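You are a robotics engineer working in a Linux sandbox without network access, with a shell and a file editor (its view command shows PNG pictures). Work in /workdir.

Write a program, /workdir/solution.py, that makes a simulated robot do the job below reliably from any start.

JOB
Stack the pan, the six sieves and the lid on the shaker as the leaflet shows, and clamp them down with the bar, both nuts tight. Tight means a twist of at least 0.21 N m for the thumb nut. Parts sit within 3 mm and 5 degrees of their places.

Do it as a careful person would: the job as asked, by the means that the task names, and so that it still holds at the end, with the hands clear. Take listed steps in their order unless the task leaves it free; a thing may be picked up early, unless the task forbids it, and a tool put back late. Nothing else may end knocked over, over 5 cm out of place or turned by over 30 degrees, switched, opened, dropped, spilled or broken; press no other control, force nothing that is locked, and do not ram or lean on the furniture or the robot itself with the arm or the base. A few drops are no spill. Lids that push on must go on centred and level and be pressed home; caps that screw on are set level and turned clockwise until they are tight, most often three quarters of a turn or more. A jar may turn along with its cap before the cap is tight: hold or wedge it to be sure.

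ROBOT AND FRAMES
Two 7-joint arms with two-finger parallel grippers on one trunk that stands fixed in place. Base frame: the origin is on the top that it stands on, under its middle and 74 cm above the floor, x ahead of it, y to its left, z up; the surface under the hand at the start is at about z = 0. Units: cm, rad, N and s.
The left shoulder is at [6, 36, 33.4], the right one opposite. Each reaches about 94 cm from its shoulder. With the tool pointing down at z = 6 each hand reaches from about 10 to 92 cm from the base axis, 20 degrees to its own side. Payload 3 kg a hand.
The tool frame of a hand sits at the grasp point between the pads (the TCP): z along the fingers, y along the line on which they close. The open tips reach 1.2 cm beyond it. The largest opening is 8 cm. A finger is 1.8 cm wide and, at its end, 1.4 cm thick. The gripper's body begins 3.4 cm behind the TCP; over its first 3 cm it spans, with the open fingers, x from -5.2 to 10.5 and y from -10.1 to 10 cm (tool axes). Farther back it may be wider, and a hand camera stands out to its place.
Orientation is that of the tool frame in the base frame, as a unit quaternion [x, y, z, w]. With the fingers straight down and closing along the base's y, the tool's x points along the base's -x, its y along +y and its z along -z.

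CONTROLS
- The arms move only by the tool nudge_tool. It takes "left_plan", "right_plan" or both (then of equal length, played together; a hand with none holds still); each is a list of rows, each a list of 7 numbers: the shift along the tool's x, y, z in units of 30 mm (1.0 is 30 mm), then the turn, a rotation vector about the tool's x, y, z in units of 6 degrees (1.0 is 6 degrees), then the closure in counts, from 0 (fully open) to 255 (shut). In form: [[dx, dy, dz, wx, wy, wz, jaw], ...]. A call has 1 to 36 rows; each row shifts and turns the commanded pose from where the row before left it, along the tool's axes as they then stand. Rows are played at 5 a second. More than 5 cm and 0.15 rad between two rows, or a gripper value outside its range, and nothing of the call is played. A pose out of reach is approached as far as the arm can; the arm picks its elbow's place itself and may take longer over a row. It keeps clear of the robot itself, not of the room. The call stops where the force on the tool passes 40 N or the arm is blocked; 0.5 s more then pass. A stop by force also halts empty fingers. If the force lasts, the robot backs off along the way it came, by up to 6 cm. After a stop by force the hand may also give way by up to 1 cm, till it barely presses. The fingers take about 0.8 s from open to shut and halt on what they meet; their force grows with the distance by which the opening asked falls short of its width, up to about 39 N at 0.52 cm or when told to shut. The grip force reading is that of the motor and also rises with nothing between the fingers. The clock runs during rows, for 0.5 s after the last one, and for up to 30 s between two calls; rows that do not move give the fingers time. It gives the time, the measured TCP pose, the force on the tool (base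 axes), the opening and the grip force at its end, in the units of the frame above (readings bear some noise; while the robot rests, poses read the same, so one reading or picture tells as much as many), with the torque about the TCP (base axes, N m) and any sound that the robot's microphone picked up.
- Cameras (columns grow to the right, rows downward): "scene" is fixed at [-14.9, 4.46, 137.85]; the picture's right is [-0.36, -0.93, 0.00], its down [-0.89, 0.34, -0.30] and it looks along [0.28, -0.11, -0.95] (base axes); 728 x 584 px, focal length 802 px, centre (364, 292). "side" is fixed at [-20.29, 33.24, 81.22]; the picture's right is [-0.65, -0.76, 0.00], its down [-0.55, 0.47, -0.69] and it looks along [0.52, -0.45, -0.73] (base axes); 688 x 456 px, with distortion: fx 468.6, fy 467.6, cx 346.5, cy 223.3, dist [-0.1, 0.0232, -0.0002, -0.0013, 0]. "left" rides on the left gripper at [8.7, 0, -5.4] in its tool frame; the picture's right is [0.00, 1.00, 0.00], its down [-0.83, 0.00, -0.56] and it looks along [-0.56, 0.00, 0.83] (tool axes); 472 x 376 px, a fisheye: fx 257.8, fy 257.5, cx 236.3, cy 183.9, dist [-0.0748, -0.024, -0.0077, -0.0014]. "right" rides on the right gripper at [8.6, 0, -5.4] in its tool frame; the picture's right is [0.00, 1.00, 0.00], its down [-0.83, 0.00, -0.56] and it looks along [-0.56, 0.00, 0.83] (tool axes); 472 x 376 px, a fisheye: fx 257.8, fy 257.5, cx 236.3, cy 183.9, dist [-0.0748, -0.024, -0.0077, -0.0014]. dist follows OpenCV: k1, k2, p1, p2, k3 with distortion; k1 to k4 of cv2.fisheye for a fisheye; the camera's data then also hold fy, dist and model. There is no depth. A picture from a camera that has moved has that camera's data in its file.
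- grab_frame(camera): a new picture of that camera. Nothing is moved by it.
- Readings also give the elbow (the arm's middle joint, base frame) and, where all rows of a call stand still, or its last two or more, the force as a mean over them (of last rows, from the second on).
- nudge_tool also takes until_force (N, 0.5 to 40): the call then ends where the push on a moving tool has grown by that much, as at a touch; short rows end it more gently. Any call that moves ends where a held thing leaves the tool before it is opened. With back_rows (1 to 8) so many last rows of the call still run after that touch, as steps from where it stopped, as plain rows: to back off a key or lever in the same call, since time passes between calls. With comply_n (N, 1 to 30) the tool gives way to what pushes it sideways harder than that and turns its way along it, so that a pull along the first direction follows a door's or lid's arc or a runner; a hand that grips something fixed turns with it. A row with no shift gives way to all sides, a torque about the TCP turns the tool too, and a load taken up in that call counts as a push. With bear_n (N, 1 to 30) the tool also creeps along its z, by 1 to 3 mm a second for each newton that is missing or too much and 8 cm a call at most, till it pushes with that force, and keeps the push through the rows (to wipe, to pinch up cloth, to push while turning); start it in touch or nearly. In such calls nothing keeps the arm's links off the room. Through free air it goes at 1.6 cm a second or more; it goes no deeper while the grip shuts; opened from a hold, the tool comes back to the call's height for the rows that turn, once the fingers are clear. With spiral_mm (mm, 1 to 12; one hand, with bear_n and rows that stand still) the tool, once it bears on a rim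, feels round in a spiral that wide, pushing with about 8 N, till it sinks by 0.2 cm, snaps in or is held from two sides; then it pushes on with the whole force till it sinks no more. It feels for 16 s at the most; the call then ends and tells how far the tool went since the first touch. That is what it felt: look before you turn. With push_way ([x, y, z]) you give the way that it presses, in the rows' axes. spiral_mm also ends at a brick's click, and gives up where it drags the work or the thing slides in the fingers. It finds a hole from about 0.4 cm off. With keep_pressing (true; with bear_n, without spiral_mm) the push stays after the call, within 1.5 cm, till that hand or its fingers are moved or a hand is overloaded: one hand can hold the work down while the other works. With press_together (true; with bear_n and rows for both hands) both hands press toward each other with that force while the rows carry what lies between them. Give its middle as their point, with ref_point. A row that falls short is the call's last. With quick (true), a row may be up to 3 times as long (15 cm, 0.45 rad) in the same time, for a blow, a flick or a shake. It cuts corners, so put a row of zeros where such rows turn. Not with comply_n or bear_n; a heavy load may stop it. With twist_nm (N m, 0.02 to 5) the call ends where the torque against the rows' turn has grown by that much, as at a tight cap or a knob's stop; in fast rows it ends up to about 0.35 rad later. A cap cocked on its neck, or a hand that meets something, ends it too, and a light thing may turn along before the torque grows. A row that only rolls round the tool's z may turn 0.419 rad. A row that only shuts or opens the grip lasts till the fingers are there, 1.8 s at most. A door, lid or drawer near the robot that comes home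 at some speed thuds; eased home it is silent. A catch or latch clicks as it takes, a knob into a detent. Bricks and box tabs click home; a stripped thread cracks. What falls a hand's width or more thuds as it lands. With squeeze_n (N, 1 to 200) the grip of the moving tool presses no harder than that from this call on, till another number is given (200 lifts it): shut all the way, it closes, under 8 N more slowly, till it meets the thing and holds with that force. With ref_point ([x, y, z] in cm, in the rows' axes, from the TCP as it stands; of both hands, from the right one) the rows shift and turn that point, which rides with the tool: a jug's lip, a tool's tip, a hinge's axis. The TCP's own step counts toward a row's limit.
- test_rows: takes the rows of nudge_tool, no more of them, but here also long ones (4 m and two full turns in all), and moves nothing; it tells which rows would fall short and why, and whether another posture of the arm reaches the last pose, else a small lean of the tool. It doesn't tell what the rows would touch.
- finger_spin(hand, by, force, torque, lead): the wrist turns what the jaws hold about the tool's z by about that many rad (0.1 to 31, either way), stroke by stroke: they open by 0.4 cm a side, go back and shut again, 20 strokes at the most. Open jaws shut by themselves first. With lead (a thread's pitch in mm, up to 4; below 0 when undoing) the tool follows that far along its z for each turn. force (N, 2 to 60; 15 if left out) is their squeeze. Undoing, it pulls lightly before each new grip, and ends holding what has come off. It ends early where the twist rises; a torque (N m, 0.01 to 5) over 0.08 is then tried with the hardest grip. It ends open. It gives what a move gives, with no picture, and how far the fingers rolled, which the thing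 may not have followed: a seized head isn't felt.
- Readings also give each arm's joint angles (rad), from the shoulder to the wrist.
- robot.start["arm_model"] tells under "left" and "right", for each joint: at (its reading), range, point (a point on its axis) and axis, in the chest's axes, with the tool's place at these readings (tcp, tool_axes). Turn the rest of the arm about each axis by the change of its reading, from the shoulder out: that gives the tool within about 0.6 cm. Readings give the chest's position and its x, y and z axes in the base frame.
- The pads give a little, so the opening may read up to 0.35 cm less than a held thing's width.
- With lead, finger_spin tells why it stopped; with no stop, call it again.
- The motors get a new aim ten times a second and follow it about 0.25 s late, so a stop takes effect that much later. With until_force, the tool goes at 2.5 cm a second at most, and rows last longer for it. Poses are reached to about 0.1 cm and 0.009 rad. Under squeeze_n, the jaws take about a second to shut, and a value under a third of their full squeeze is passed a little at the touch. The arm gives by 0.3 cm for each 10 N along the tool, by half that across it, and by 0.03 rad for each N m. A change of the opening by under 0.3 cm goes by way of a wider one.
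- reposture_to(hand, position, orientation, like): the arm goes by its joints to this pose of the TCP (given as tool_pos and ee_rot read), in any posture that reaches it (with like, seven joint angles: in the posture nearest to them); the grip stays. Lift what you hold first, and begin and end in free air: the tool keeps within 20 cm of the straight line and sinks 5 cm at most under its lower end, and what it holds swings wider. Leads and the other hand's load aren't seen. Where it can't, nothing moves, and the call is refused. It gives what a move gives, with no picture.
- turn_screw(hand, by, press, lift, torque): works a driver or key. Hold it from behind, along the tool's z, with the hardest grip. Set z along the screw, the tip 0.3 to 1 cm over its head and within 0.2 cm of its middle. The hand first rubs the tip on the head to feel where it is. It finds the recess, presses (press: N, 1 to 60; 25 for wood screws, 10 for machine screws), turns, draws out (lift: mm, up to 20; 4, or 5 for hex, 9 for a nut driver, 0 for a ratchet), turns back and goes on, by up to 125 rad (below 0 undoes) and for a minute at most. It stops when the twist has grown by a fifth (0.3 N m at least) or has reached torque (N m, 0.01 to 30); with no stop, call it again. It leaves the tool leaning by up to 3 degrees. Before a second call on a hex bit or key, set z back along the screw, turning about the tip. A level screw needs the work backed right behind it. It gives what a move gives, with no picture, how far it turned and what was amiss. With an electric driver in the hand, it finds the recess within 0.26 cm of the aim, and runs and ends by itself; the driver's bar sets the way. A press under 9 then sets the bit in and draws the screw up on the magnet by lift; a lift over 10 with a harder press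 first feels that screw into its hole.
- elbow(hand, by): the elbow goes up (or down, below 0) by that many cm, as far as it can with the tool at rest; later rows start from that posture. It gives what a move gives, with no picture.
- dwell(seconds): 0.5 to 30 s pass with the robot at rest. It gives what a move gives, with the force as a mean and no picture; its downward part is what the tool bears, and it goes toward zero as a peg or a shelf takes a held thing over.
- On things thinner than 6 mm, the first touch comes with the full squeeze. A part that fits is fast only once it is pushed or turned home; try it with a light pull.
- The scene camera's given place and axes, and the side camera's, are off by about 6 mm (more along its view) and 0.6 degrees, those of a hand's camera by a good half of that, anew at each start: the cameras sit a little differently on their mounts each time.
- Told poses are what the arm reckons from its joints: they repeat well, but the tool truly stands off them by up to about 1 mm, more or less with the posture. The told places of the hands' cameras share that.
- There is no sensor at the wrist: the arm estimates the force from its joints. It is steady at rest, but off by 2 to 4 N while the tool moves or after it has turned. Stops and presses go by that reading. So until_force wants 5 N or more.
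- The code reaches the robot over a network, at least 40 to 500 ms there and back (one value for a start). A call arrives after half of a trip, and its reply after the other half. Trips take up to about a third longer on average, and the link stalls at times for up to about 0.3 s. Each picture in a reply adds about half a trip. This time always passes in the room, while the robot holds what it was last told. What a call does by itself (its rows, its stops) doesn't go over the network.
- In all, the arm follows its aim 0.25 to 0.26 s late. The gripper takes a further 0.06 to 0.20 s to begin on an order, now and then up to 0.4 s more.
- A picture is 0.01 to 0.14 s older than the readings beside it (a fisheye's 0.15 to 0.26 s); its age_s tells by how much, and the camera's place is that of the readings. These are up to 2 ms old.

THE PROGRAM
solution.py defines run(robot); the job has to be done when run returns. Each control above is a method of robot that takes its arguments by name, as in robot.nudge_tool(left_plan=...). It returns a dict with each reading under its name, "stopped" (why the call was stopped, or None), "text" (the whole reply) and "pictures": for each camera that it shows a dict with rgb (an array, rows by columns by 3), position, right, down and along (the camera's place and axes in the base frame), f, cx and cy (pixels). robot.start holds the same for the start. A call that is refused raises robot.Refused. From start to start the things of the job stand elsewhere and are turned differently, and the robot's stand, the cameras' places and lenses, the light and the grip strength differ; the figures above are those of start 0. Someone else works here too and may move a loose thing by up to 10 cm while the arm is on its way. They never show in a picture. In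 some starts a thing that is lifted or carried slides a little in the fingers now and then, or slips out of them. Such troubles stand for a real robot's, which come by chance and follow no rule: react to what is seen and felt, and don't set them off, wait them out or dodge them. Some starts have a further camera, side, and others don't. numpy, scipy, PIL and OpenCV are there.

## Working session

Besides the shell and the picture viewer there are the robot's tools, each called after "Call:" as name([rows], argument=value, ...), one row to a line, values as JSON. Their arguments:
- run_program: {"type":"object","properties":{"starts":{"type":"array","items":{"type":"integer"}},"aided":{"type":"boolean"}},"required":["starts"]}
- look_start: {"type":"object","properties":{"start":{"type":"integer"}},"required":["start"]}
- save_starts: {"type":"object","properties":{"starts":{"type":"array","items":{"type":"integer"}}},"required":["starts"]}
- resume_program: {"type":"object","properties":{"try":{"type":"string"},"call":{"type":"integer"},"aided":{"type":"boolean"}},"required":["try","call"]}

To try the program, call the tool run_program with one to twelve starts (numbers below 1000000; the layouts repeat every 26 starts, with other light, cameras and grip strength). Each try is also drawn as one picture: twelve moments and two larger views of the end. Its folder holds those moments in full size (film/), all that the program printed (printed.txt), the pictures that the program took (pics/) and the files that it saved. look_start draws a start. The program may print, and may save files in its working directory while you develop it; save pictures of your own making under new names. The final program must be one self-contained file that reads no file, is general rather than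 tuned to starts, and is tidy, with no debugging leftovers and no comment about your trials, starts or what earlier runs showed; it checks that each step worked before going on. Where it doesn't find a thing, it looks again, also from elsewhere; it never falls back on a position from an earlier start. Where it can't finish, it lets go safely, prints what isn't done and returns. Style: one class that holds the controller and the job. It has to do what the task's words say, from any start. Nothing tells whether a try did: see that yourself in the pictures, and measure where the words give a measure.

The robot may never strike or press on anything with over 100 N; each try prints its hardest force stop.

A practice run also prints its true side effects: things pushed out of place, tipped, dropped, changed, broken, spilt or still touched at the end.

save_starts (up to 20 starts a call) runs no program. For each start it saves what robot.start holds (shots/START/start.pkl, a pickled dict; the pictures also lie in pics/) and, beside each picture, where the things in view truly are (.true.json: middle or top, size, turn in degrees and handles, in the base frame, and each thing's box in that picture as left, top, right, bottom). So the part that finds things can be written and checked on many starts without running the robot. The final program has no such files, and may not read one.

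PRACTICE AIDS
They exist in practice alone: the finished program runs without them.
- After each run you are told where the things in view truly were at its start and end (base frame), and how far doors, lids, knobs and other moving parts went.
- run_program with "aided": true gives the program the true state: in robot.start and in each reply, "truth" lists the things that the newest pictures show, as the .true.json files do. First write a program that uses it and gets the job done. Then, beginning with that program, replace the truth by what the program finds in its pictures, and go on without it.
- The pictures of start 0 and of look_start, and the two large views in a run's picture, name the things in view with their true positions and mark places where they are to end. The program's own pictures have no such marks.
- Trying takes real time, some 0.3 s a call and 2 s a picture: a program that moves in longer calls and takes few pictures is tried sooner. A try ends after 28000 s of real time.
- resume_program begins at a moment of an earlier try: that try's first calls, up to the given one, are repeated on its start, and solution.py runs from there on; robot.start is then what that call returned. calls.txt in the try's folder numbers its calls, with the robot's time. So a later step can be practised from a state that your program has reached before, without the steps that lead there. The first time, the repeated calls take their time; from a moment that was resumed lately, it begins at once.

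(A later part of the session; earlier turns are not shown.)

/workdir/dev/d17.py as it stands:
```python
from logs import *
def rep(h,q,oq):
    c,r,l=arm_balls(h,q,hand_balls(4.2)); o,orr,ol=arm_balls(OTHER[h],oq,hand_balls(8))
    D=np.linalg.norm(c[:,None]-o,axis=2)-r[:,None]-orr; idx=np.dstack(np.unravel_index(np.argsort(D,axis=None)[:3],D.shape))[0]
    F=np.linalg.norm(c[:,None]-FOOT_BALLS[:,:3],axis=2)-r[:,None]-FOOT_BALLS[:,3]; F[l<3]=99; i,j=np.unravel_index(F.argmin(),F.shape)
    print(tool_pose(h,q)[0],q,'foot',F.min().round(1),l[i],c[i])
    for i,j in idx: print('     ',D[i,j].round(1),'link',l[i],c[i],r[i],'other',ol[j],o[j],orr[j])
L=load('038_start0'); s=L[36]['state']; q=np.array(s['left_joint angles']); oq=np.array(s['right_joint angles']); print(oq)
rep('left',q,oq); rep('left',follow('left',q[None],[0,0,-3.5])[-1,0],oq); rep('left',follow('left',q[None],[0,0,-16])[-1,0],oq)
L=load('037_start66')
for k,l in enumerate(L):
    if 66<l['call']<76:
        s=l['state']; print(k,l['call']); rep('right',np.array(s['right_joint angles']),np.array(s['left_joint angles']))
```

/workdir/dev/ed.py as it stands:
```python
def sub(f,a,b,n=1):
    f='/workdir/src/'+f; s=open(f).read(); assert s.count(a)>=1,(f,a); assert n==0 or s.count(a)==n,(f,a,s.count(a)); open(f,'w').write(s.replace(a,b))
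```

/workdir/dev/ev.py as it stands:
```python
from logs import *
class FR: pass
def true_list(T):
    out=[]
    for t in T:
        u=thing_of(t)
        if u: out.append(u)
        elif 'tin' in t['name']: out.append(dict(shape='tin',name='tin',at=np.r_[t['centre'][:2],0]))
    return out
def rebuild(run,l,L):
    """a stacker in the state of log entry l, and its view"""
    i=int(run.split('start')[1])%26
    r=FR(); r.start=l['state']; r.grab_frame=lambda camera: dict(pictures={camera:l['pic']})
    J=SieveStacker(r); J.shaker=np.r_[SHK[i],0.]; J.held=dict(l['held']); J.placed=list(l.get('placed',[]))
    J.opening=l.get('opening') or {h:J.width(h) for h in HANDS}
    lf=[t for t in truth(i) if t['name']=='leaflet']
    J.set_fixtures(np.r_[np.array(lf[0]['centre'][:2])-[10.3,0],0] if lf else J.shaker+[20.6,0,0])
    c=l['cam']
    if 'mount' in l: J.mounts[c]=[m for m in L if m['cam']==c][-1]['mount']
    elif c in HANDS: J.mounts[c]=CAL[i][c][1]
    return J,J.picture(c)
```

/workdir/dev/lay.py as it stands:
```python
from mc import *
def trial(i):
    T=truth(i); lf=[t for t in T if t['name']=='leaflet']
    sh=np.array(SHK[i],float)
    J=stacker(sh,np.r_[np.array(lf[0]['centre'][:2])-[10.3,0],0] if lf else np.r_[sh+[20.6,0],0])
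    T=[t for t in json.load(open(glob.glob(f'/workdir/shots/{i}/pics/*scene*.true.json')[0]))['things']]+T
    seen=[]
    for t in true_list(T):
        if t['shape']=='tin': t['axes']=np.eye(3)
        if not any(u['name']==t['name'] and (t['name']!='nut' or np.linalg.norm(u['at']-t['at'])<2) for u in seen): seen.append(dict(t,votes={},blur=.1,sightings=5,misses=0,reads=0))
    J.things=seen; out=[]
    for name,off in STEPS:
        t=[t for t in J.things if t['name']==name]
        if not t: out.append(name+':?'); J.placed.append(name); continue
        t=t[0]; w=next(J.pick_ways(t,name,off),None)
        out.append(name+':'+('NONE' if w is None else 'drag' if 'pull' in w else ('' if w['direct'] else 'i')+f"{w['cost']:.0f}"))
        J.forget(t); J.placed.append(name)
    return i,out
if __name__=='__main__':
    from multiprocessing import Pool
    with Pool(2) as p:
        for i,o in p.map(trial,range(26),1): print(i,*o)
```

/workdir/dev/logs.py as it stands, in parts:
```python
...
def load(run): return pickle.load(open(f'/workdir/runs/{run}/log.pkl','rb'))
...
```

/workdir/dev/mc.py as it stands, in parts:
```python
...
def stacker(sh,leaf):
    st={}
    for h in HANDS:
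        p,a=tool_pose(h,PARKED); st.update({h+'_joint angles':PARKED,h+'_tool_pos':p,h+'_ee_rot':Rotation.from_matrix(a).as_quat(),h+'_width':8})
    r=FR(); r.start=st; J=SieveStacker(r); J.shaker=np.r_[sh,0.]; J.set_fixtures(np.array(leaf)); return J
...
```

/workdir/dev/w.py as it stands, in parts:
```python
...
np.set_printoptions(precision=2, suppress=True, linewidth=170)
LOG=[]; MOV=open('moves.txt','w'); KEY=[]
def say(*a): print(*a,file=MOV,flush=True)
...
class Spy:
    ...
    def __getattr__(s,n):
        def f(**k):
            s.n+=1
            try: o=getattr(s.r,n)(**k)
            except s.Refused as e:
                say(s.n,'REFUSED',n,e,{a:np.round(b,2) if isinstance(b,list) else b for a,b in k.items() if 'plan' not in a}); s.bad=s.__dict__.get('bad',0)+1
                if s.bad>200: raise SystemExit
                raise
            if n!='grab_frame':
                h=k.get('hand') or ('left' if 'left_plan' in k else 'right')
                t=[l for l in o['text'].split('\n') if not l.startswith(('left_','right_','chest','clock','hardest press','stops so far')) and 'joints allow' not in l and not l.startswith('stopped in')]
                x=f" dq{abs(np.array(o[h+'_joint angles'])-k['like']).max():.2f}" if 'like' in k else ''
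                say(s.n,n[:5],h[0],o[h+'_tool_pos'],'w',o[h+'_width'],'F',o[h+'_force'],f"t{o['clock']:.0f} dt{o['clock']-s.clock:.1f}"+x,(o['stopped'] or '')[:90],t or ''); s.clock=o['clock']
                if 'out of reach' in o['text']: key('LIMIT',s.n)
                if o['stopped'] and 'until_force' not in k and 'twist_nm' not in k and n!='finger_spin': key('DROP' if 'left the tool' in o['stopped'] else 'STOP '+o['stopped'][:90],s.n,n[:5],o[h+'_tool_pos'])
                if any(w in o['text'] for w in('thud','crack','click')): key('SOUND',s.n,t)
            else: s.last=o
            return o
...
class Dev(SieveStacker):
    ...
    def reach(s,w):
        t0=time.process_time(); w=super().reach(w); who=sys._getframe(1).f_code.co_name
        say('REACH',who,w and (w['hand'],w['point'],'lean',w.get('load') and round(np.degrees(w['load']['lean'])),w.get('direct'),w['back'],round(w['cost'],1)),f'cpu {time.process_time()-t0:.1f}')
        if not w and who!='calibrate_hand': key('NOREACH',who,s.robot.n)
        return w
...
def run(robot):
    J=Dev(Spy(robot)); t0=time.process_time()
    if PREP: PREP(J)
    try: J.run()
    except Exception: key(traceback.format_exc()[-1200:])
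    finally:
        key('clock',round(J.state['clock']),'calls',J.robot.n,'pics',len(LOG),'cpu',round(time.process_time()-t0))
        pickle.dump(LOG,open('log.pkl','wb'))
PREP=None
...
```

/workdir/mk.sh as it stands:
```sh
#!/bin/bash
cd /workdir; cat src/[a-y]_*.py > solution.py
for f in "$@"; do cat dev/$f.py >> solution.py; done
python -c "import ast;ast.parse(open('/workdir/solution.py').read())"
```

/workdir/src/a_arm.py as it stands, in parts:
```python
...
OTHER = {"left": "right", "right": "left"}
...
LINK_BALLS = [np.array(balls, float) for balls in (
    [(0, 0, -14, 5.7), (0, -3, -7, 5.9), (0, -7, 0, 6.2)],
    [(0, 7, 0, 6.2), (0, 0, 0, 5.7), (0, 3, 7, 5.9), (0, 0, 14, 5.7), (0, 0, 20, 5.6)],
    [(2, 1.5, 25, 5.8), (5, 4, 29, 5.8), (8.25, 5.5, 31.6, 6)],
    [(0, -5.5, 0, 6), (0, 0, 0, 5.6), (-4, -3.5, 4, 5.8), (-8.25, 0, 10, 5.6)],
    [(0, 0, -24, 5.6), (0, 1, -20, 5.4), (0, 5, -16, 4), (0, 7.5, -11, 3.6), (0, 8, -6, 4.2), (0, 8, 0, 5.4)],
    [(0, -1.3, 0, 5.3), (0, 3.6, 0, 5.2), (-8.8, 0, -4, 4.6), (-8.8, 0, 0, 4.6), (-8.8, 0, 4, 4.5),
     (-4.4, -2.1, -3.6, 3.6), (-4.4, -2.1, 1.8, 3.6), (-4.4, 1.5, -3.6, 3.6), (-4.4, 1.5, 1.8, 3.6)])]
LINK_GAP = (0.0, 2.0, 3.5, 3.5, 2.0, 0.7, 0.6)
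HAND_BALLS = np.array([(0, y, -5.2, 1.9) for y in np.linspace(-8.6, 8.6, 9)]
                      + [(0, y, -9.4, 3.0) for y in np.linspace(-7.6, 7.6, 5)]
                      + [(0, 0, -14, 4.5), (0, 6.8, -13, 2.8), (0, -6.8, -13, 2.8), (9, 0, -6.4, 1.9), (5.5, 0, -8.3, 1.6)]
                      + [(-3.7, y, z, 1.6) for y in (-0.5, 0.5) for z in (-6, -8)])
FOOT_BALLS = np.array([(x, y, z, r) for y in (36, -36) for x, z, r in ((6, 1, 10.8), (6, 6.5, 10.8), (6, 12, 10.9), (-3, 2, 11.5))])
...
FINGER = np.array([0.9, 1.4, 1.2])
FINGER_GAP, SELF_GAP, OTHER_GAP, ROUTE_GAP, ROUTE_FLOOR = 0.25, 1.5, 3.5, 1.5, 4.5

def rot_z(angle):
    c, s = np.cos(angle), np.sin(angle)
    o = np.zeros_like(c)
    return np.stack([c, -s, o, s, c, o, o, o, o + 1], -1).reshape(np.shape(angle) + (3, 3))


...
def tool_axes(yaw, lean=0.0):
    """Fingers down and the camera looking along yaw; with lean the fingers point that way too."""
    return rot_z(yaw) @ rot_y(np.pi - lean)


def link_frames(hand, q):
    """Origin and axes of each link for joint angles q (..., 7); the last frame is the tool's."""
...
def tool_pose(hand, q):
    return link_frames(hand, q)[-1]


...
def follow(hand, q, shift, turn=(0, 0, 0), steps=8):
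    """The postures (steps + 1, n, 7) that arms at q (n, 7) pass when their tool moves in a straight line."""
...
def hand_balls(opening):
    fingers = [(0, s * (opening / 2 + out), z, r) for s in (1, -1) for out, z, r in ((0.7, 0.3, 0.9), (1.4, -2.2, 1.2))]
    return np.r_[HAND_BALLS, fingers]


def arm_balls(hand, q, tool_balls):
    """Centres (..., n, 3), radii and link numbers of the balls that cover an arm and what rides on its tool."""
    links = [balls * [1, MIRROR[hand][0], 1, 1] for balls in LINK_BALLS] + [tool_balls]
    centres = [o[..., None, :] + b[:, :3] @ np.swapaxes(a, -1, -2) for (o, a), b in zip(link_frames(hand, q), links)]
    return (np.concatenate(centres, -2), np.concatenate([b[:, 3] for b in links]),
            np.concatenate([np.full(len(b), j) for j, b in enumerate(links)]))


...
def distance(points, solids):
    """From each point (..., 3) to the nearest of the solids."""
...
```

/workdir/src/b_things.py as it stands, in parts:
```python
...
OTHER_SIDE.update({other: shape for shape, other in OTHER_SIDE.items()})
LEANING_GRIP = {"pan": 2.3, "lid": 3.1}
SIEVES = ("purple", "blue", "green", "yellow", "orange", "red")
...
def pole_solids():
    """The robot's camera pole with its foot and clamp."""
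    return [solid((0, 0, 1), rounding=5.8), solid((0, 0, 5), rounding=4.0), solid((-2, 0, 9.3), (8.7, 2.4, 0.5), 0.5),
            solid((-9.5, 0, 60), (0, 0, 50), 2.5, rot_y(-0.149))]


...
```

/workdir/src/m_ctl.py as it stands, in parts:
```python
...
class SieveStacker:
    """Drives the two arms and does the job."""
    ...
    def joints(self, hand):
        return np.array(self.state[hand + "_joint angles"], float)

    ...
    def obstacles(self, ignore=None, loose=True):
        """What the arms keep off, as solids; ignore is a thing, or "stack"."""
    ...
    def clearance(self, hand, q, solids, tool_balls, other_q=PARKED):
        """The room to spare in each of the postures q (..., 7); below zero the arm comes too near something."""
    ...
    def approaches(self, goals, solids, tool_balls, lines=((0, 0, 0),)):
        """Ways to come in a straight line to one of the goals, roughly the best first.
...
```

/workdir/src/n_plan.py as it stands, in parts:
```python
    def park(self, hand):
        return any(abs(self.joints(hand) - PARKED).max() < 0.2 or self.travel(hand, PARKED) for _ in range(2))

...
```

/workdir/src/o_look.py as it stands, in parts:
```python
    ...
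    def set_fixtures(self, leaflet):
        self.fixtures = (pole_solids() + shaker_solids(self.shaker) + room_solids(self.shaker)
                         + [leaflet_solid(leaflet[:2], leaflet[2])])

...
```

```bash
cd /workdir/dev; python - <<'E'
from ed import sub
sub('a_arm.py',"(0, -3, -7, 5.9), (0, -7, 0, 6.2)]","(0, -3, -7, 5.9), (0, -8, 0, 7.4)]")
sub('a_arm.py',"[(0, 7, 0, 6.2), (0, 0, 0, 5.7)","[(0, 8, 0, 7.4), (0, 0, 0, 5.7)")
sub('a_arm.py',"[(0, 0, -24, 5.6), (0, 1, -20, 5.4), (0, 5, -16, 4), (0, 7.5, -11, 3.6), (0, 8, -6, 4.2), (0, 8, 0, 5.4)]","[(0, 0, -24, 6.6), (0, 1, -20, 6.4), (0, 5, -16, 5), (0, 7.5, -11, 4.6), (0, 8, -6, 5.2), (0, 8.2, 0, 6.9)]")
sub('a_arm.py',"LINK_GAP = (0.0, 2.0, 3.5, 3.5, 2.0, 0.7, 0.6)","LINK_GAP = (0.0, 2.0, 3.5, 3.5, 1.0, 0.7, 0.6)")
sub('a_arm.py',"0.25, 1.5, 3.5, 1.5, 4.5","0.25, 1.5, 2.0, 1.5, 4.5")
E
python d17.py | grep -A1 foot | head -14; python d16.py 0 nut; python lay.py
```

```text
[ 17.63 -30.17  17.61] [ 0.55  0.67  0.85  1.98 -0.08  0.41 -0.99] foot 1.4 6 [ 15.38 -28.49  17.35]
      0.5 link 4 [ 14.   -16.05  36.6 ] 6.9 other 1 [  5.94 -28.    33.4 ] 7.4
--
[ 17.63 -30.17  14.11] [ 0.59  0.73  0.79  1.97 -0.1   0.36 -1.  ] foot 0.4 6 [ 15.38 -28.49  13.85]
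      0.1 link 4 [ 13.97 -16.11  33.13] 6.9 other 1 [  5.94 -28.    33.4 ] 7.4
--
[ 17.63 -30.17   1.61] [ 0.72  0.98  0.64  1.88 -0.18  0.19 -1.04] foot 0.3 6 [ 15.38 -28.49   1.35]
      4.4 link 4 [ 13.77 -16.5   20.88] 6.9 other 1 [  5.94 -28.    33.4 ] 7.4
--
[15.79 26.86 30.1 ] [ 0.68  0.35  0.68  1.84  0.36  1.   -1.67] foot 9.9 6 [16.59 29.55 29.84]
      1.3 link 6 [15.42 26.45 37.14] 1.6 other 1 [ 5.98 28.   33.4 ] 7.4
--
[15.78 26.8   9.07] [ 0.76  0.72  0.6   1.91  0.26  0.61 -1.76] foot 0.9 6 [16.59 29.48  8.81]
      -1.6 link 4 [15.25 19.48 31.86] 6.9 other 1 [ 5.98 28.   33.4 ] 7.4
[31.  -8.5] {'name': 'leaflet', 'centre': [61.9, -7.8, 13.3], 'size': [42.0, 19.3, 26.5], 'yaw': -91.0, 'tilt': 0, 'foot_top_z': [0.0, 26.5], 'box': [43, 106, 334, 296]}
[('nut', array([ 17.4, -30.1,   0. ])), ('nut', array([ 57.3, -34.3,   0. ])), ('rest', array([43., 15.,  0.]))]
[ 17.4 -30.1   0. ] [] False
[ 57.3 -34.3   0. ] [('right', np.float64(3.4), array([ 22., 100.]), array([ 0.,  0., 28.])), ('right', np.float64(3.4), array([ 22., 100.]), array([ 0.,  0., 28.])), ('right', np.float64(3.4), array([22., 90.]), array([ 0.,  0., 28.]))] True
-0.17 left 30 230 [ 0.81  0.93  0.57  1.88  0.14  0.18 -1.27] other 1.8 self 37.0 foot 0.2 strain 0.3
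-0.19 left -55 0 [1.15 1.11 0.05 1.24 0.84 1.37 0.74] other 7.0 self 41.4 foot -0.1 strain 0.5
-0.24 left 30 180 [ 0.73  1.1   0.7   1.52 -0.17  0.87 -1.85] other 1.8 self 40.1 foot -0.0 strain 0.4
-0.27 left 30 240 [ 0.83  0.92  0.55  1.92  0.    0.06 -0.98] other 3.7 self 36.6 foot -0.3 strain 0.3
-0.47 left 30 170 [ 0.75  1.15  0.72  1.43 -0.24  1.01 -1.96] other 1.6 self 40.7 foot -0.5 strain 0.5
-0.55 left -55 350 [ 1.64  1.46 -0.96  0.99  1.64  1.95  0.6 ] other 2.7 self 42.2 foot -0.6 strain 2.7
-0.58 left 22 210 [ 0.8   0.95  0.58  1.76 -0.18  0.48 -1.31] other 1.5 self 38.2 foot -0.6 strain 0.3
-0.61 left 30 210 [ 0.77  0.96  0.6   1.77  0.09  0.45 -1.56] other 1.4 self 38.1 foot 0.4 strain 0.3
-0.62 left 22 170 [ 0.58  1.3   1.    1.47 -0.76  1.05 -1.67] other 2.1 self 39.8 foot -0.6 strain 1.0
-0.62 left 22 200 [ 0.75  1.01  0.65  1.7  -0.28  0.6  -1.42] other 1.5 self 38.6 foot -0.6 strain 0.4
0.14 right 30 190 [ 0.5   0.64 -0.26  2.62 -2.71 -0.47 -0.37] other 42.3 self 8.9 foot 0.3 strain 6.0
-0.03 right 30 180 [ 0.43  0.64 -0.3   2.65 -2.58 -0.47 -0.44] other 42.0 self 8.8 foot -0.0 strain 4.9
-0.19 right -55 0 [ 2.47 -0.53 -2.49  2.85 -0.32  0.88  0.42] other 43.1 self 7.0 foot -0.1 strain 4.6
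-0.19 right -55 10 [ 2.01 -0.96 -2.2   2.77 -0.9   1.26  0.82] other 46.3 self 7.0 foot 0.1 strain 3.3
-0.19 right -55 20 [-1.36  1.46  1.04  2.71 -1.21  1.79  1.  ] other 47.0 self 7.0 foot 0.1 strain 2.2
-0.47 right 30 170 [ 0.33  0.63 -0.31  2.68 -2.48 -0.47 -0.48] other 41.7 self 8.7 foot -0.5 strain 4.2
-0.55 right -55 350 [ 0.28  0.38 -0.08  2.86  0.43  0.88 -0.08] other 41.6 self 7.0 foot -0.6 strain 0.5
-0.58 right 22 210 [ 0.99  0.6  -0.68  2.78 -2.29 -0.39 -1.06] other 36.2 self 8.0 foot -0.6 strain 3.4
-0.62 right 22 170 [-2.64 -0.55  2.61  2.85 -2.1  -0.38 -0.91] other 42.3 self 7.7 foot -0.6 strain 9.0
-0.62 right 22 200 [ 0.89  0.6  -0.66  2.79 -2.24 -0.41 -1.02] other 38.2 self 8.0 foot -0.6 strain 3.4
0 pan:7 purple:4 blue:4 green:i4 yellow:i2 orange:3 red:i3 lid:3 bar:i4 nut:NONE nut:i3
1 pan:4 purple:4 blue:i3 green:4 yellow:4 orange:3 red:3 lid:i3 bar:i6 nut:4 nut:3
2 pan:i4 purple:4 blue:4 green:5 yellow:3 orange:3 red:4 lid:4 bar:3 nut:6 nut:5
3 pan:6 purple:4 blue:4 green:3 yellow:4 orange:3 red:3 lid:3 bar:2 nut:4 nut:i4
4 pan:5 purple:4 blue:5 green:5 yellow:3 orange:6 red:5 lid:3 bar:2 nut:5 nut:5
5 pan:6 purple:4 blue:3 green:6 yellow:3 orange:4 red:i3 lid:2 bar:i7 nut:i4 nut:3
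6 pan:i3 purple:i3 blue:3 green:4 yellow:5 orange:4 red:3 lid:2 bar:3 nut:4 nut:4
7 pan:i3 purple:i4 blue:4 green:4 yellow:i2 orange:4 red:3 lid:2 bar:3 nut:3 nut:3
8 pan:6 purple:4 blue:4 green:3 yellow:3 orange:i3 red:3 lid:2 bar:4 nut:5 nut:3
9 pan:5 purple:5 blue:i3 green:4 yellow:i3 orange:4 red:3 lid:i3 bar:2 nut:4 nut:4
10 pan:5 purple:6 blue:4 green:5 yellow:i3 orange:3 red:3 lid:3 bar:2 nut:6 nut:4
11 pan:6 purple:4 blue:4 green:6 yellow:5 orange:4 red:3 lid:2 bar:i5 nut:3 nut:i3
12 pan:7 purple:6 blue:6 green:4 yellow:4 orange:i4 red:3 lid:5 bar:3 nut:4 nut:3
13 pan:6 purple:6 blue:4 green:6 yellow:i3 orange:i3 red:4 lid:2 bar:i5 nut:3 nut:3
14 pan:i3 purple:i4 blue:5 green:i3 yellow:5 orange:6 red:3 lid:3 bar:4 nut:3 nut:i3
15 pan:7 purple:i9 blue:7 green:i2 yellow:i1 orange:i5 red:i4 lid:4 bar:5 nut:i2 nut:7
16 pan:6 purple:i3 blue:4 green:4 yellow:6 orange:i3 red:3 lid:2 bar:7 nut:4 nut:3
17 pan:5 purple:4 blue:i2 green:i4 yellow:3 orange:4 red:5 lid:3 bar:i4 nut:i7 nut:6
18 pan:6 purple:i5 blue:5 green:5 yellow:5 orange:i3 red:3 lid:2 bar:drag nut:3 nut:3
19 pan:i3 purple:6 blue:4 green:i2 yellow:7 orange:4 red:3 lid:3 bar:3 nut:i4 nut:3
20 pan:6 purple:i4 blue:i2 green:4 yellow:5 orange:4 red:3 lid:2 bar:3 nut:3 nut:3
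21 pan:i4 purple:i4 blue:7 green:3 yellow:i2 orange:i4 red:3 lid:2 bar:5 nut:3 nut:3
22 pan:i1 purple:i2 blue:i5 green:i4 yellow:7 orange:i4 red:5 lid:3 bar:i1 nut:i3 nut:i3
23 pan:5 purple:4 blue:6 green:4 yellow:3 orange:4 red:3 lid:2 bar:3 nut:i3 nut:6
24 pan:i3 purple:4 blue:3 green:5 yellow:5 orange:4 red:3 lid:3 bar:3 nut:3 nut:i4
25 pan:7 purple:i2 blue:5 green:i4 yellow:5 orange:i5 red:3 lid:3 bar:5 nut:i3 nut:5
```

```bash
cd /workdir/dev; cat > foot.py <<'E'


def run(robot):
    import re
    J=SieveStacker(robot); J.shaker=np.array([31,-8.5,0.]); J.set_fixtures(np.array([51.6,-7.8,0])); np.set_printoptions(precision=1,suppress=True,linewidth=170)
    J.park('left'); J.park('right'); shown=0
    for hand,lean,az in [('right',-55,a) for a in (-90,-60,-30,0,15,30)]+[('left',30,a) for a in (-30,0,30,45,60,90)]+[('left',-55,a) for a in (45,60,90)]:
        out=rot_z(np.radians(az))[:,0]; yaw=np.radians(az+180*(lean>0)); axes=tool_axes(yaw,np.radians(lean))
        top=np.array([6,-36,34.])+27*out
        w=J.reach(J.approaches([dict(hand=hand,point=top,axes=axes,cost=0.)],pole_solids(),hand_balls(4.2)))
        if not w: print(hand,lean,az,'no way'); continue
        for z in (1.8,5,9):
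            a=np.array([6,-36,z])+17*out
            rows=[np.r_[(a-top)@axes/3,0,0,0,121]]+[np.r_[-.3*out@axes/3,0,0,0,121]]*30
            r=robot.test_rows(**{hand+'_plan':[list(map(float,x)) for x in rows]})
            if shown<2: print(r['text'][:700]); shown+=1
            m=re.search(r'rows? (\d+)',r['text']); k=int(m.group(1)) if m else 32
            p=a-.3*out*(k-1)
            q=follow(hand,follow(hand,J.joints(hand)[None],a-top)[-1],p-a)[-1,0]
            c,rr,l=arm_balls(hand,q,hand_balls(4.2)); F=np.linalg.norm(c[:,None]-FOOT_BALLS[:,:3],axis=2)-rr[:,None]-FOOT_BALLS[:,3]; F[l<3]=99; i,j=np.unravel_index(F.argmin(),F.shape)
            print(hand,lean,az,z,'k',k,'r',round(17-.3*(k-1),1),'gap',F.min().round(1),l[i],c[i]-[6,-36,0],rr[i],'body' if 'body' in r['text'] else r['text'][:150])
E
cd ..; ./mk.sh foot
```

```text
(no output)
```

Call:
run_program(starts=[0], aided=true)

```text
start 0: the program ran to its end; ended at 56 s after 59 calls; force stops 1, the hardest at 55 N; side effects: none; picture: runs/043_start0/film.png
truly, at the start (base frame, cm): catch pan middle [32.6, -46.8, 1.4], turned -172.0 degrees; purple sieve middle [17.5, -12.7, 1.3], turned -68.0 degrees; blue sieve middle [20.3, 15.0, 1.3], turned -123.0 degrees; green sieve middle [21.5, -46.0, 1.3], turned -158.0 degrees; yellow sieve middle [45.4, -12.8, 1.3], turned 29.0 degrees; orange sieve middle [32.2, 19.5, 1.3], turned -123.0 degrees; red sieve middle [27.7, -27.1, 1.3], turned -140.0 degrees; sieve lid middle [45.6, -23.9, 1.6], turned 29.0 degrees; clamp bar middle [39.6, 6.9, 0.6], turned -14.0 degrees; thumb nut middle [17.4, -30.1, 0.9], turned 142.0 degrees; thumb nut middle [57.3, -34.3, 0.9], turned 40.0 degrees; leaflet middle [61.9, -7.8, 13.3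], turned -91.0 degrees; bar rest middle [43.0, 15.0, 0.7], turned -90.0 degrees
truly, at the end (base frame, cm): catch pan middle [32.6, -46.8, 1.4], turned -172.0 degrees; purple sieve middle [17.5, -12.7, 1.3], turned -68.0 degrees; blue sieve middle [20.3, 15.0, 1.3], turned -123.0 degrees; green sieve middle [21.5, -46.0, 1.3], turned -158.0 degrees; yellow sieve middle [45.4, -12.8, 1.3], turned 29.0 degrees; orange sieve middle [32.2, 19.5, 1.3], turned -123.0 degrees; red sieve middle [27.7, -27.1, 1.3], turned -140.0 degrees; sieve lid middle [45.6, -23.9, 1.6], turned 29.0 degrees; clamp bar middle [39.6, 6.9, 0.6], turned -14.0 degrees; thumb nut middle [17.4, -30.1, 0.9], turned 142.0 degrees; thumb nut middle [57.3, -34.3, 0.9], turned 40.0 degrees
0 5 k 24 r 10.1 gap -1.8 6 [ 5.2 -8.8 16.1] 1.9 body
right -55 -60 9 k 24 r 10.1 gap -1.2 6 [ 7.4 -7.1  8.8] 0.9 body
right -55 -30 1.8 k 21 r 11.0 gap -1.7 6 [ 9.6 -5.5 12.9] 1.9 body
right -55 -30 5 k 23 r 10.4 gap -1.5 6 [ 9.1 -5.2 16.1] 1.9 body
right -55 -30 9 k 23 r 10.4 gap -0.9 6 [ 7.4 -7.5  8.9] 0.9 body
right -55 0 1.8 k 20 r 11.3 gap -1.4 6 [11.4 -0.  12.8] 1.9 body
right -55 0 5 k 22 r 10.7 gap -1.3 6 [10.8 -0.  16. ] 1.9 body
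right -55 0 9 k 22 r 10.7 gap -0.7 6 [10.4  2.8  8.8] 0.9 body
right -55 15 1.8 k 20 r 11.3 gap -1.4 6 [11.   2.9 12.9] 1.9 body
right -55 15 5 k 22 r 10.7 gap -1.3 6 [10.4  2.8 16. ] 1.9 body
right -55 15 9 k 22 r 10.7 gap -0.7 6 [9.4 5.4 8.8] 0.9 body
right -55 30 1.8 k 19 r 11.6 gap -1.1 6 [10.1  5.9 12.8] 1.9 body
right -55 30 5 k 22 r 10.7 gap -1.3 6 [ 9.3  5.4 16. ] 1.9 body
right -55 30 9 k 22 r 10.7 gap -0.6 6 [7.7 7.6 8.8] 0.9 body
left 30 -30 no way
left 30 0 no way
left 30 30 1.8 k 17 r 12.2 gap -0.1 6 [10.2  6.5  8.8] 1.6 body
left 30 30 5 k 17 r 12.2 gap -0.5 6 [10.2  6.5 12. ] 1.6 body
left 30 30 9 k 19 r 11.6 gap -0.4 6 [ 9.6  6.2 16. ] 1.6 left hand would fall short: row 19, 20, 21, 22, 23, 24, 25, 26, 27, 28, 29, 30, 31 (row 19: the arm would meet the other arm; short by 0.6 cm and 0.0 
left 30 45 1.8 k 17 r 12.2 gap -0.2 6 [8.7 8.1 8.9] 1.6 body
left 30 45 5 k 17 r 12.2 gap -0.6 6 [ 8.7  8.1 12.1] 1.6 body
left 30 45 9 k 19 r 11.6 gap -0.5 6 [ 8.3  7.7 16.1] 1.6 left hand would fall short: row 19, 20, 21, 22, 23, 24, 25, 26, 27, 28, 29, 30, 31 (row 19: the arm would meet the other arm; short by 0.4 cm and 0.0 
left 30 60 1.8 k 17 r 12.2 gap -0.2 6 [ 5.6 10.6  8.8] 1.6 left hand would fall short: row 17, 18, 19, 20, 21, 22, 23, 24, 25, 26, 27, 28, 29, 30, 31 (row 17: the arm would meet the other arm; short by 0.5 cm 
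left 30 60 5 k 17 r 12.2 gap -0.5 6 [ 5.6 10.6 12. ] 1.6 body
left 30 60 9 k 19 r 11.6 gap -0.4 6 [ 5.3 10.1 16. ] 1.6 body
left 30 90 1.8 k 1 r 17.0 gap 4.6 6 [-0.5 16.9  8.8] 1.6 body
left 30 90 5 k 1 r 17.0 gap 4.4 6 [-0.5 16.9 12. ] 1.6 body
left 30 90 9 k 1 r 17.0 gap 4.9 6 [-0.5 16.9 16. ] 1.6 body
left -55 45 1.8 k 19 r 11.6 gap -1.1 6 [ 8.3  8.3 12.9] 1.9 body
left -55 45 5 k 22 r 10.7 gap -1.3 6 [ 7.6  7.6 16.1] 1.9 body
left -55 45 9 k 22 r 10.7 gap -0.6 6 [9.4 5.4 8.9] 0.9 body
left -55 60 1.8 k 19 r 11.6 gap -1.2 6 [ 5.7 10.1 12.8] 1.9 body
left -55 60 5 k 22 r 10.7 gap -1.4 6 [ 5.3  9.3 16. ] 1.9 body
left -55 60 9 k 22 r 10.7 gap -0.7 6 [7.6 7.6 8.8] 0.9 body
left -55 90 no way
```

```bash
cd /workdir/dev; python - <<'E'
from ed import sub
sub('a_arm.py',"(9, 0, -6.4, 1.9)","(9, 0, -6.9, 1.9)")
sub('b_things.py','LEANING_GRIP = {"pan": 2.3, "lid": 3.1}','LEANING_GRIP = {"pan": 2.3, "lid": 3.1, "nut": 1.9}')
E
python d16.py 0 nut | cut -c1-250; grep -n "nut" ../src/d_fit.py; sed -i 's/J=SieveStacker(robot)/robot=Spy(robot); J=SieveStacker(robot)/; s/r=robot.test_rows/r=robot.r.test_rows/; s/for z in (1.8,5,9):/for z in ():/' foot.py; cd ..; ./mk.sh w foot
```

```text
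[31.  -8.5] {'name': 'leaflet', 'centre': [61.9, -7.8, 13.3], 'size': [42.0, 19.3, 26.5], 'yaw': -91.0, 'tilt': 0, 'foot_top_z': [0.0, 26.5], 'box': [43, 106, 334, 296]}
[('nut', array([ 17.4, -30.1,   0. ])), ('nut', array([ 57.3, -34.3,   0. ])), ('rest', array([43., 15.,  0.]))]
[ 17.4 -30.1   0. ] [('right', np.float64(6.0), array([-55.,  10.]), array([ 9.85,  1.74, 14.  ])), ('right', np.float64(6.3), array([-55.,  10.]), array([ 9.85,  1.74, 14.  ])), ('right', np.float64(6.6), array([-55.,  10.]), array([ 9.85,  1.74, 14
[ 57.3 -34.3   0. ] [('right', np.float64(3.4), array([ 22., 100.]), array([ 0.,  0., 28.])), ('right', np.float64(3.4), array([22., 90.]), array([ 0.,  0., 28.])), ('right', np.float64(3.4), array([22., 90.]), array([ 0.,  0., 28.]))] True
-0.08 left 34 180 [ 0.81  1.05  0.58  1.5   0.06  0.91 -1.99] other 1.9 self 40.3 foot -0.0 strain 0.4
-0.1 left -55 0 [ 1.52  1.19 -0.53  1.22  1.32  1.63  0.64] other 4.5 self 41.5 foot -0.1 strain 1.1
-0.25 left 30 240 [ 0.87  0.89  0.53  1.92  0.19  0.07 -1.13] other 1.9 self 36.5 foot -0.3 strain 0.3
-0.3 left 30 180 [ 0.7   1.12  0.74  1.53 -0.23  0.88 -1.81] other 1.9 self 40.0 foot -0.0 strain 0.5
-0.32 left 30 230 [ 0.8   0.93  0.58  1.89  0.09  0.19 -1.24] other 2.0 self 37.0 foot 0.2 strain 0.3
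-0.34 left -50 0 [ 1.41  1.09 -0.31  1.29  1.09  1.43  0.67] other 4.2 self 41.2 foot -0.3 strain 0.8
-0.37 left 34 240 [ 0.73  0.97  0.63  1.94 -0.07  0.01 -0.98] other 4.9 self 36.5 foot -0.3 strain 0.3
-0.38 left -50 10 [ 1.59  1.08 -0.53  1.42  1.37  1.43  0.67] other 3.3 self 40.3 foot -0.4 strain 1.2
-0.46 left 30 170 [ 0.71  1.17  0.78  1.43 -0.31  1.03 -1.92] other 1.7 self 40.6 foot -0.5 strain 0.5
-0.47 left 34 170 [ 0.9   1.07  0.51  1.39  0.08  1.06 -2.14] other 1.6 self 41.0 foot -0.5 strain 0.4
0.11 right -55 10 [-1.15  0.95  0.96  2.77 -0.9   1.26  0.82] other 46.4 self 7.1 foot 0.4 strain 1.1
0.11 right -55 20 [-0.9   0.79  0.91  2.78 -0.79  1.18  0.67] other 44.1 self 7.1 foot 0.6 strain 0.9
-0.01 right 30 180 [-0.29  0.71  0.62  2.65  2.61 -0.47  0.85] other 41.6 self 8.6 foot -0.0 strain 5.3
-0.1 right -55 0 [-0.63  0.5   0.64  2.86 -0.27  0.88  0.38] other 42.9 self 7.0 foot -0.1 strain 0.6
-0.15 right 34 210 [-1.41  1.14  1.12  2.96 -1.43  1.43 -2.28] other 44.5 self 1.4 foot 0.9 strain 2.7
-0.17 right 34 200 [-1.48  1.13  1.11  2.96 -1.41  1.37 -2.21] other 45.5 self 1.3 foot 0.9 strain 2.7
-0.25 right 34 220 [ 1.8  -1.17 -2.01  2.96 -1.47  1.49 -2.35] other 43.0 self 1.3 foot 0.7 strain 4.3
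-0.29 right 34 190 [ 1.58 -1.12 -2.06  2.97 -1.4   1.32 -2.14] other 46.7 self 1.2 foot 0.4 strain 4.3
-0.34 right -50 0 [-0.39  0.37  0.5   2.92 -0.08  0.76  0.24] other 41.9 self 6.2 foot -0.3 strain 0.8
-0.38 right -50 10 [-0.73  0.52  0.77  2.89 -0.51  0.87  0.49] other 43.4 self 6.2 foot -0.4 strain 0.9
14:    "nut": [(1.43, 1.82, NEAR, 0), (1.46, 0.55, NEAR, 0), (1.43, 1.78, FAR, 0), (0.42, 1.79, ALL, 0)],
21:    "upturned nut": [(1.47, 0.2, NEAR, 0), (1.48, 1.26, ALL, 0), (0.86, 1.72, NEAR, 0), (0.41, 1.78, ALL, 0)],
```

Call:
run_program(starts=[0], aided=true)

```text
start 0: the program ran to its end; ended at 52 s after 23 calls; force stops 1, the hardest at 55 N; side effects: none; picture: runs/044_start0/film.png
truly, at the start (base frame, cm): catch pan middle [32.6, -46.8, 1.4], turned -172.0 degrees; purple sieve middle [17.5, -12.7, 1.3], turned -68.0 degrees; blue sieve middle [20.3, 15.0, 1.3], turned -123.0 degrees; green sieve middle [21.5, -46.0, 1.3], turned -158.0 degrees; yellow sieve middle [45.4, -12.8, 1.3], turned 29.0 degrees; orange sieve middle [32.2, 19.5, 1.3], turned -123.0 degrees; red sieve middle [27.7, -27.1, 1.3], turned -140.0 degrees; sieve lid middle [45.6, -23.9, 1.6], turned 29.0 degrees; clamp bar middle [39.6, 6.9, 0.6], turned -14.0 degrees; thumb nut middle [17.4, -30.1, 0.9], turned 142.0 degrees; thumb nut middle [57.3, -34.3, 0.9], turned 40.0 degrees; leaflet middle [61.9, -7.8, 13.3], turned -91.0 degrees; bar rest middle [43.0, 15.0, 0.7], turned -90.0 degrees
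truly, at the end (base frame, cm): catch pan middle [32.6, -46.8, 1.4], turned -172.0 degrees; purple sieve middle [17.5, -12.7, 1.3], turned -68.0 degrees; blue sieve middle [20.3, 15.0, 1.3], turned -123.0 degrees; green sieve middle [21.5, -46.0, 1.3], turned -158.0 degrees; yellow sieve middle [45.4, -12.8, 1.3], turned 29.0 degrees; orange sieve middle [32.2, 19.5, 1.3], turned -123.0 degrees; red sieve middle [27.7, -27.1, 1.3], turned -140.0 degrees; sieve lid middle [45.6, -23.9, 1.6], turned 29.0 degrees; clamp bar middle [39.6, 6.9, 0.6], turned -14.0 degrees; thumb nut middle [17.4, -30.1, 0.9], turned 142.0 degrees; thumb nut middle [57.3, -34.3, 0.9], turned 40.0 degrees
left 30 -30 no way
left 30 0 no way
STOP stopped (left hand): the force on the tool passed its limit at 55 N (the readings are from 21 repos [24.24, -15.42, 24.49]
left -55 90 no way
```

```bash
cd /workdir/runs; cut -c1-400 044_start0/moves.txt | tail -12
```

```text
13 repos l [40.58, -6.36, 65.5] w 8.01 F [2.3, 0.6, -0.8] t26 dt2.4 dq0.01  
14 repos l [29.45, -22.54, 33.93] w 8.01 F [-2.1, 1.6, 0.0] t30 dt4.5 dq0.07  
15 repos l [25.15, -16.93, 34.03] w 8.01 F [-1.5, -1.2, -0.2] t32 dt1.8 dq0.22  
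16 repos l [19.55, -12.64, 34.0] w 8.01 F [-1.3, 0.6, -0.8] t34 dt2.0 dq0.03  
17 repos l [6.04, -9.0, 34.0] w 8.01 F [0.5, -0.5, -1.2] t37 dt2.7 dq0.03  
18 repos l [14.57, -10.85, 16.23] w 8.01 F [0.5, 0.9, 0.5] t40 dt2.6 dq0.01  
19 repos l [25.1, -16.91, 34.01] w 8.01 F [-0.3, -1.1, -1.1] t42 dt2.7 dq0.03  
20 repos l [23.98, -16.45, 24.03] w 8.01 F [-1.4, 0.2, -1.7] t45 dt3.1 dq0.01  
21 repos l [24.24, -15.42, 24.49] w 8.01 F [-2.2, 0.6, -1.1] t47 dt1.8 dq1.02 stopped (left hand): the force on the tool passed its limit at 55 N (the readings are from ['stopped (left hand): the force on the tool passed its limit at 55 N (the readings are from after the stop); the commanded pose is now the measured one']
!! STOP stopped (left hand): the force on the tool passed its limit at 55 N (the readings are from 21 repos [24.24, -15.42, 24.49]
22 repos l [22.7, -14.63, 29.29] w 8.01 F [-1.1, -0.5, -1.9] t50 dt2.3 dq0.03  
23 repos l [19.52, -12.66, 33.97] w 8.01 F [1.5, -0.9, -0.2] t52 dt2.1 dq0.07  
```

```bash
cd /workdir/dev; python - <<'E'
s=open('w.py').read()
s=s.replace("""if 'like' in k else ''
""","""if 'like' in k else ''
                MOVES.append((s.n,n,h,k,o[h+'_joint angles'],o[OTHER[h]+'_joint angles'],o['stopped']))
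""").replace("LOG=[]; MOV","MOVES=[]; LOG=[]; MOV").replace("pickle.dump(LOG,open('log.pkl','wb'))","pickle.dump(LOG,open('log.pkl','wb')); pickle.dump(MOVES,open('moves.pkl','wb'))")
open('w.py','w').write(s)
open('foot.py','a').write("    pickle.dump(MOVES,open('moves.pkl','wb'))\n")
E
cd ..; ./mk.sh w foot
```

```text
(no output)
```

Call:
run_program(starts=[0], aided=true)

```text
start 0: the program ran to its end; ended at 51 s after 23 calls; force stops 1, the hardest at 55 N; side effects: none; picture: runs/045_start0/film.png
truly, at the start (base frame, cm): catch pan middle [32.6, -46.8, 1.4], turned -172.0 degrees; purple sieve middle [17.5, -12.7, 1.3], turned -68.0 degrees; blue sieve middle [20.3, 15.0, 1.3], turned -123.0 degrees; green sieve middle [21.5, -46.0, 1.3], turned -158.0 degrees; yellow sieve middle [45.4, -12.8, 1.3], turned 29.0 degrees; orange sieve middle [32.2, 19.5, 1.3], turned -123.0 degrees; red sieve middle [27.7, -27.1, 1.3], turned -140.0 degrees; sieve lid middle [45.6, -23.9, 1.6], turned 29.0 degrees; clamp bar middle [39.6, 6.9, 0.6], turned -14.0 degrees; thumb nut middle [17.4, -30.1, 0.9], turned 142.0 degrees; thumb nut middle [57.3, -34.3, 0.9], turned 40.0 degrees; leaflet middle [61.9, -7.8, 13.3], turned -91.0 degrees; bar rest middle [43.0, 15.0, 0.7], turned -90.0 degrees
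truly, at the end (base frame, cm): catch pan middle [32.6, -46.8, 1.4], turned -172.0 degrees; purple sieve middle [17.5, -12.7, 1.3], turned -68.0 degrees; blue sieve middle [20.3, 15.0, 1.3], turned -123.0 degrees; green sieve middle [21.5, -46.0, 1.3], turned -158.0 degrees; yellow sieve middle [45.4, -12.8, 1.3], turned 29.0 degrees; orange sieve middle [32.2, 19.5, 1.3], turned -123.0 degrees; red sieve middle [27.7, -27.1, 1.3], turned -140.0 degrees; sieve lid middle [45.6, -23.9, 1.6], turned 29.0 degrees; clamp bar middle [39.6, 6.9, 0.6], turned -14.0 degrees; thumb nut middle [17.4, -30.1, 0.9], turned 142.0 degrees; thumb nut middle [57.3, -34.3, 0.9], turned 40.0 degrees
left 30 -30 no way
left 30 0 no way
STOP stopped (left hand): the force on the tool passed its limit at 55 N (the readings are from 21 repos [24.23, -15.41, 24.92]
left -55 90 no way
```

```bash
cd /workdir/dev; cat > d19.py <<'E'
from mc import *
M=pickle.load(open('/workdir/runs/045_start0/moves.pkl','rb'))
J=stacker(np.array([31,-8.5]),[51.6,-7.8,0])
for a,b in zip(M[-6:],M[-5:]):
    h=b[2]; q0=np.array(a[4]); q1=np.array(b[3]['like']); print(b[0],q0,q1,np.array(b[4]),b[6])
    P=np.linspace(q0,q1,9); print('   room',J.clearance(h,P,J.obstacles(),hand_balls(8),np.array(b[5])),tool_pose(h,P)[0][:,2])
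    if b[6]:
        for q in (q0,np.array(b[4]),*P[1:4]):
            c,r,l=arm_balls(h,q,hand_balls(8)); d=distance(c,J.obstacles())-r; d[l<1]=99; k=d.argmin(); o,a_=link_frames(h,q)[l[k]]
            print('    ',tool_pose(h,q)[0],d[k].round(1),l[k],c[k],(c[k]-o)@a_, 'tool z',tool_pose(h,q)[1][:,2])
E
python d19.py
```

```text
19 [0.56 0.09 0.8  2.52 0.17 0.51 0.81] [-0.51  0.69  1.67  2.29  0.39  0.64  1.57] [-0.51  0.67  1.67  2.29  0.41  0.64  1.55] None
   room [ 2.35  3.24  4.23  5.34  4.6   3.5   3.44  1.23 -1.31] [16.17 15.38 15.35 16.17 17.89 20.56 24.17 28.68 34.  ]
20 [-0.51  0.67  1.67  2.29  0.41  0.64  1.55] [-0.04  0.32  1.16  2.22  0.53  0.8  -0.04] [-0.02  0.31  1.15  2.22  0.55  0.81 -0.05] None
   room [-1.14  0.11  1.29  2.4   2.48  1.89  1.74  1.9   1.1 ] [33.97 31.8  29.89 28.25 26.89 25.82 25.07 24.62 24.49]
21 [-0.02  0.31  1.15  2.22  0.55  0.81 -0.05] [ 0.44 -0.04  0.65  2.15  0.65  0.96 -1.63] [ 0.13  0.18  0.97  2.23  0.64  0.87 -0.61] stopped (left hand): the force on the tool passed its limit at 55 N (the readings are from after the stop); the commanded pose is now the measured one
   room [ 1.1   0.35 -0.42 -0.31  1.33  2.98  5.07  5.8   5.59] [24.46 24.69 25.21 26.03 27.11 28.47 30.07 31.91 33.96]
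     [ 24.   -16.39  24.46] 1.7 6 [ 28.94 -12.03  25.93] [ 0.   4.3 -5.2] tool z [-0.53 -0.33 -0.78]
     [ 24.3  -15.36  24.93] 0.0 6 [ 29.7  -13.55  23.68] [-0.   5.4 -2.2] tool z [-0.49 -0.31 -0.81]
     [ 24.25 -16.34  24.69] 0.9 6 [ 31.07 -11.66  25.  ] [ 0.    6.45 -5.2 ] tool z [-0.51 -0.32 -0.8 ]
     [ 24.5  -16.34  25.21] -0.2 6 [ 29.68 -14.01  23.94] [ 0.   5.4 -2.2] tool z [-0.49 -0.31 -0.82]
     [ 24.73 -16.39  26.03] -0.1 6 [ 30.32 -15.01  25.06] [-0.   5.4 -2.2] tool z [-0.46 -0.31 -0.83]
22 [ 0.13  0.18  0.97  2.23  0.64  0.87 -0.61] [ 1.02 -0.1   0.14  2.39  0.9   0.7   0.34] [ 0.98 -0.1   0.18  2.39  0.9   0.7   0.34] None
   room [-0.21  0.69  1.59  2.65  2.36  2.23  2.84  4.02  4.22] [24.93 24.5  24.43 24.69 25.24 26.04 27.02 28.14 29.33]
23 [ 0.98 -0.1   0.18  2.39  0.9   0.7   0.34] [ 1.9  -0.37 -0.69  2.55  1.16  0.53  1.28] [ 1.83 -0.35 -0.62  2.54  1.18  0.56  1.28] None
   room [ 4.26  3.54  2.69  1.71  0.75 -0.16 -0.97 -1.67 -2.2 ] [29.29 30.5  31.66 32.69 33.55 34.15 34.46 34.42 34.  ]
```

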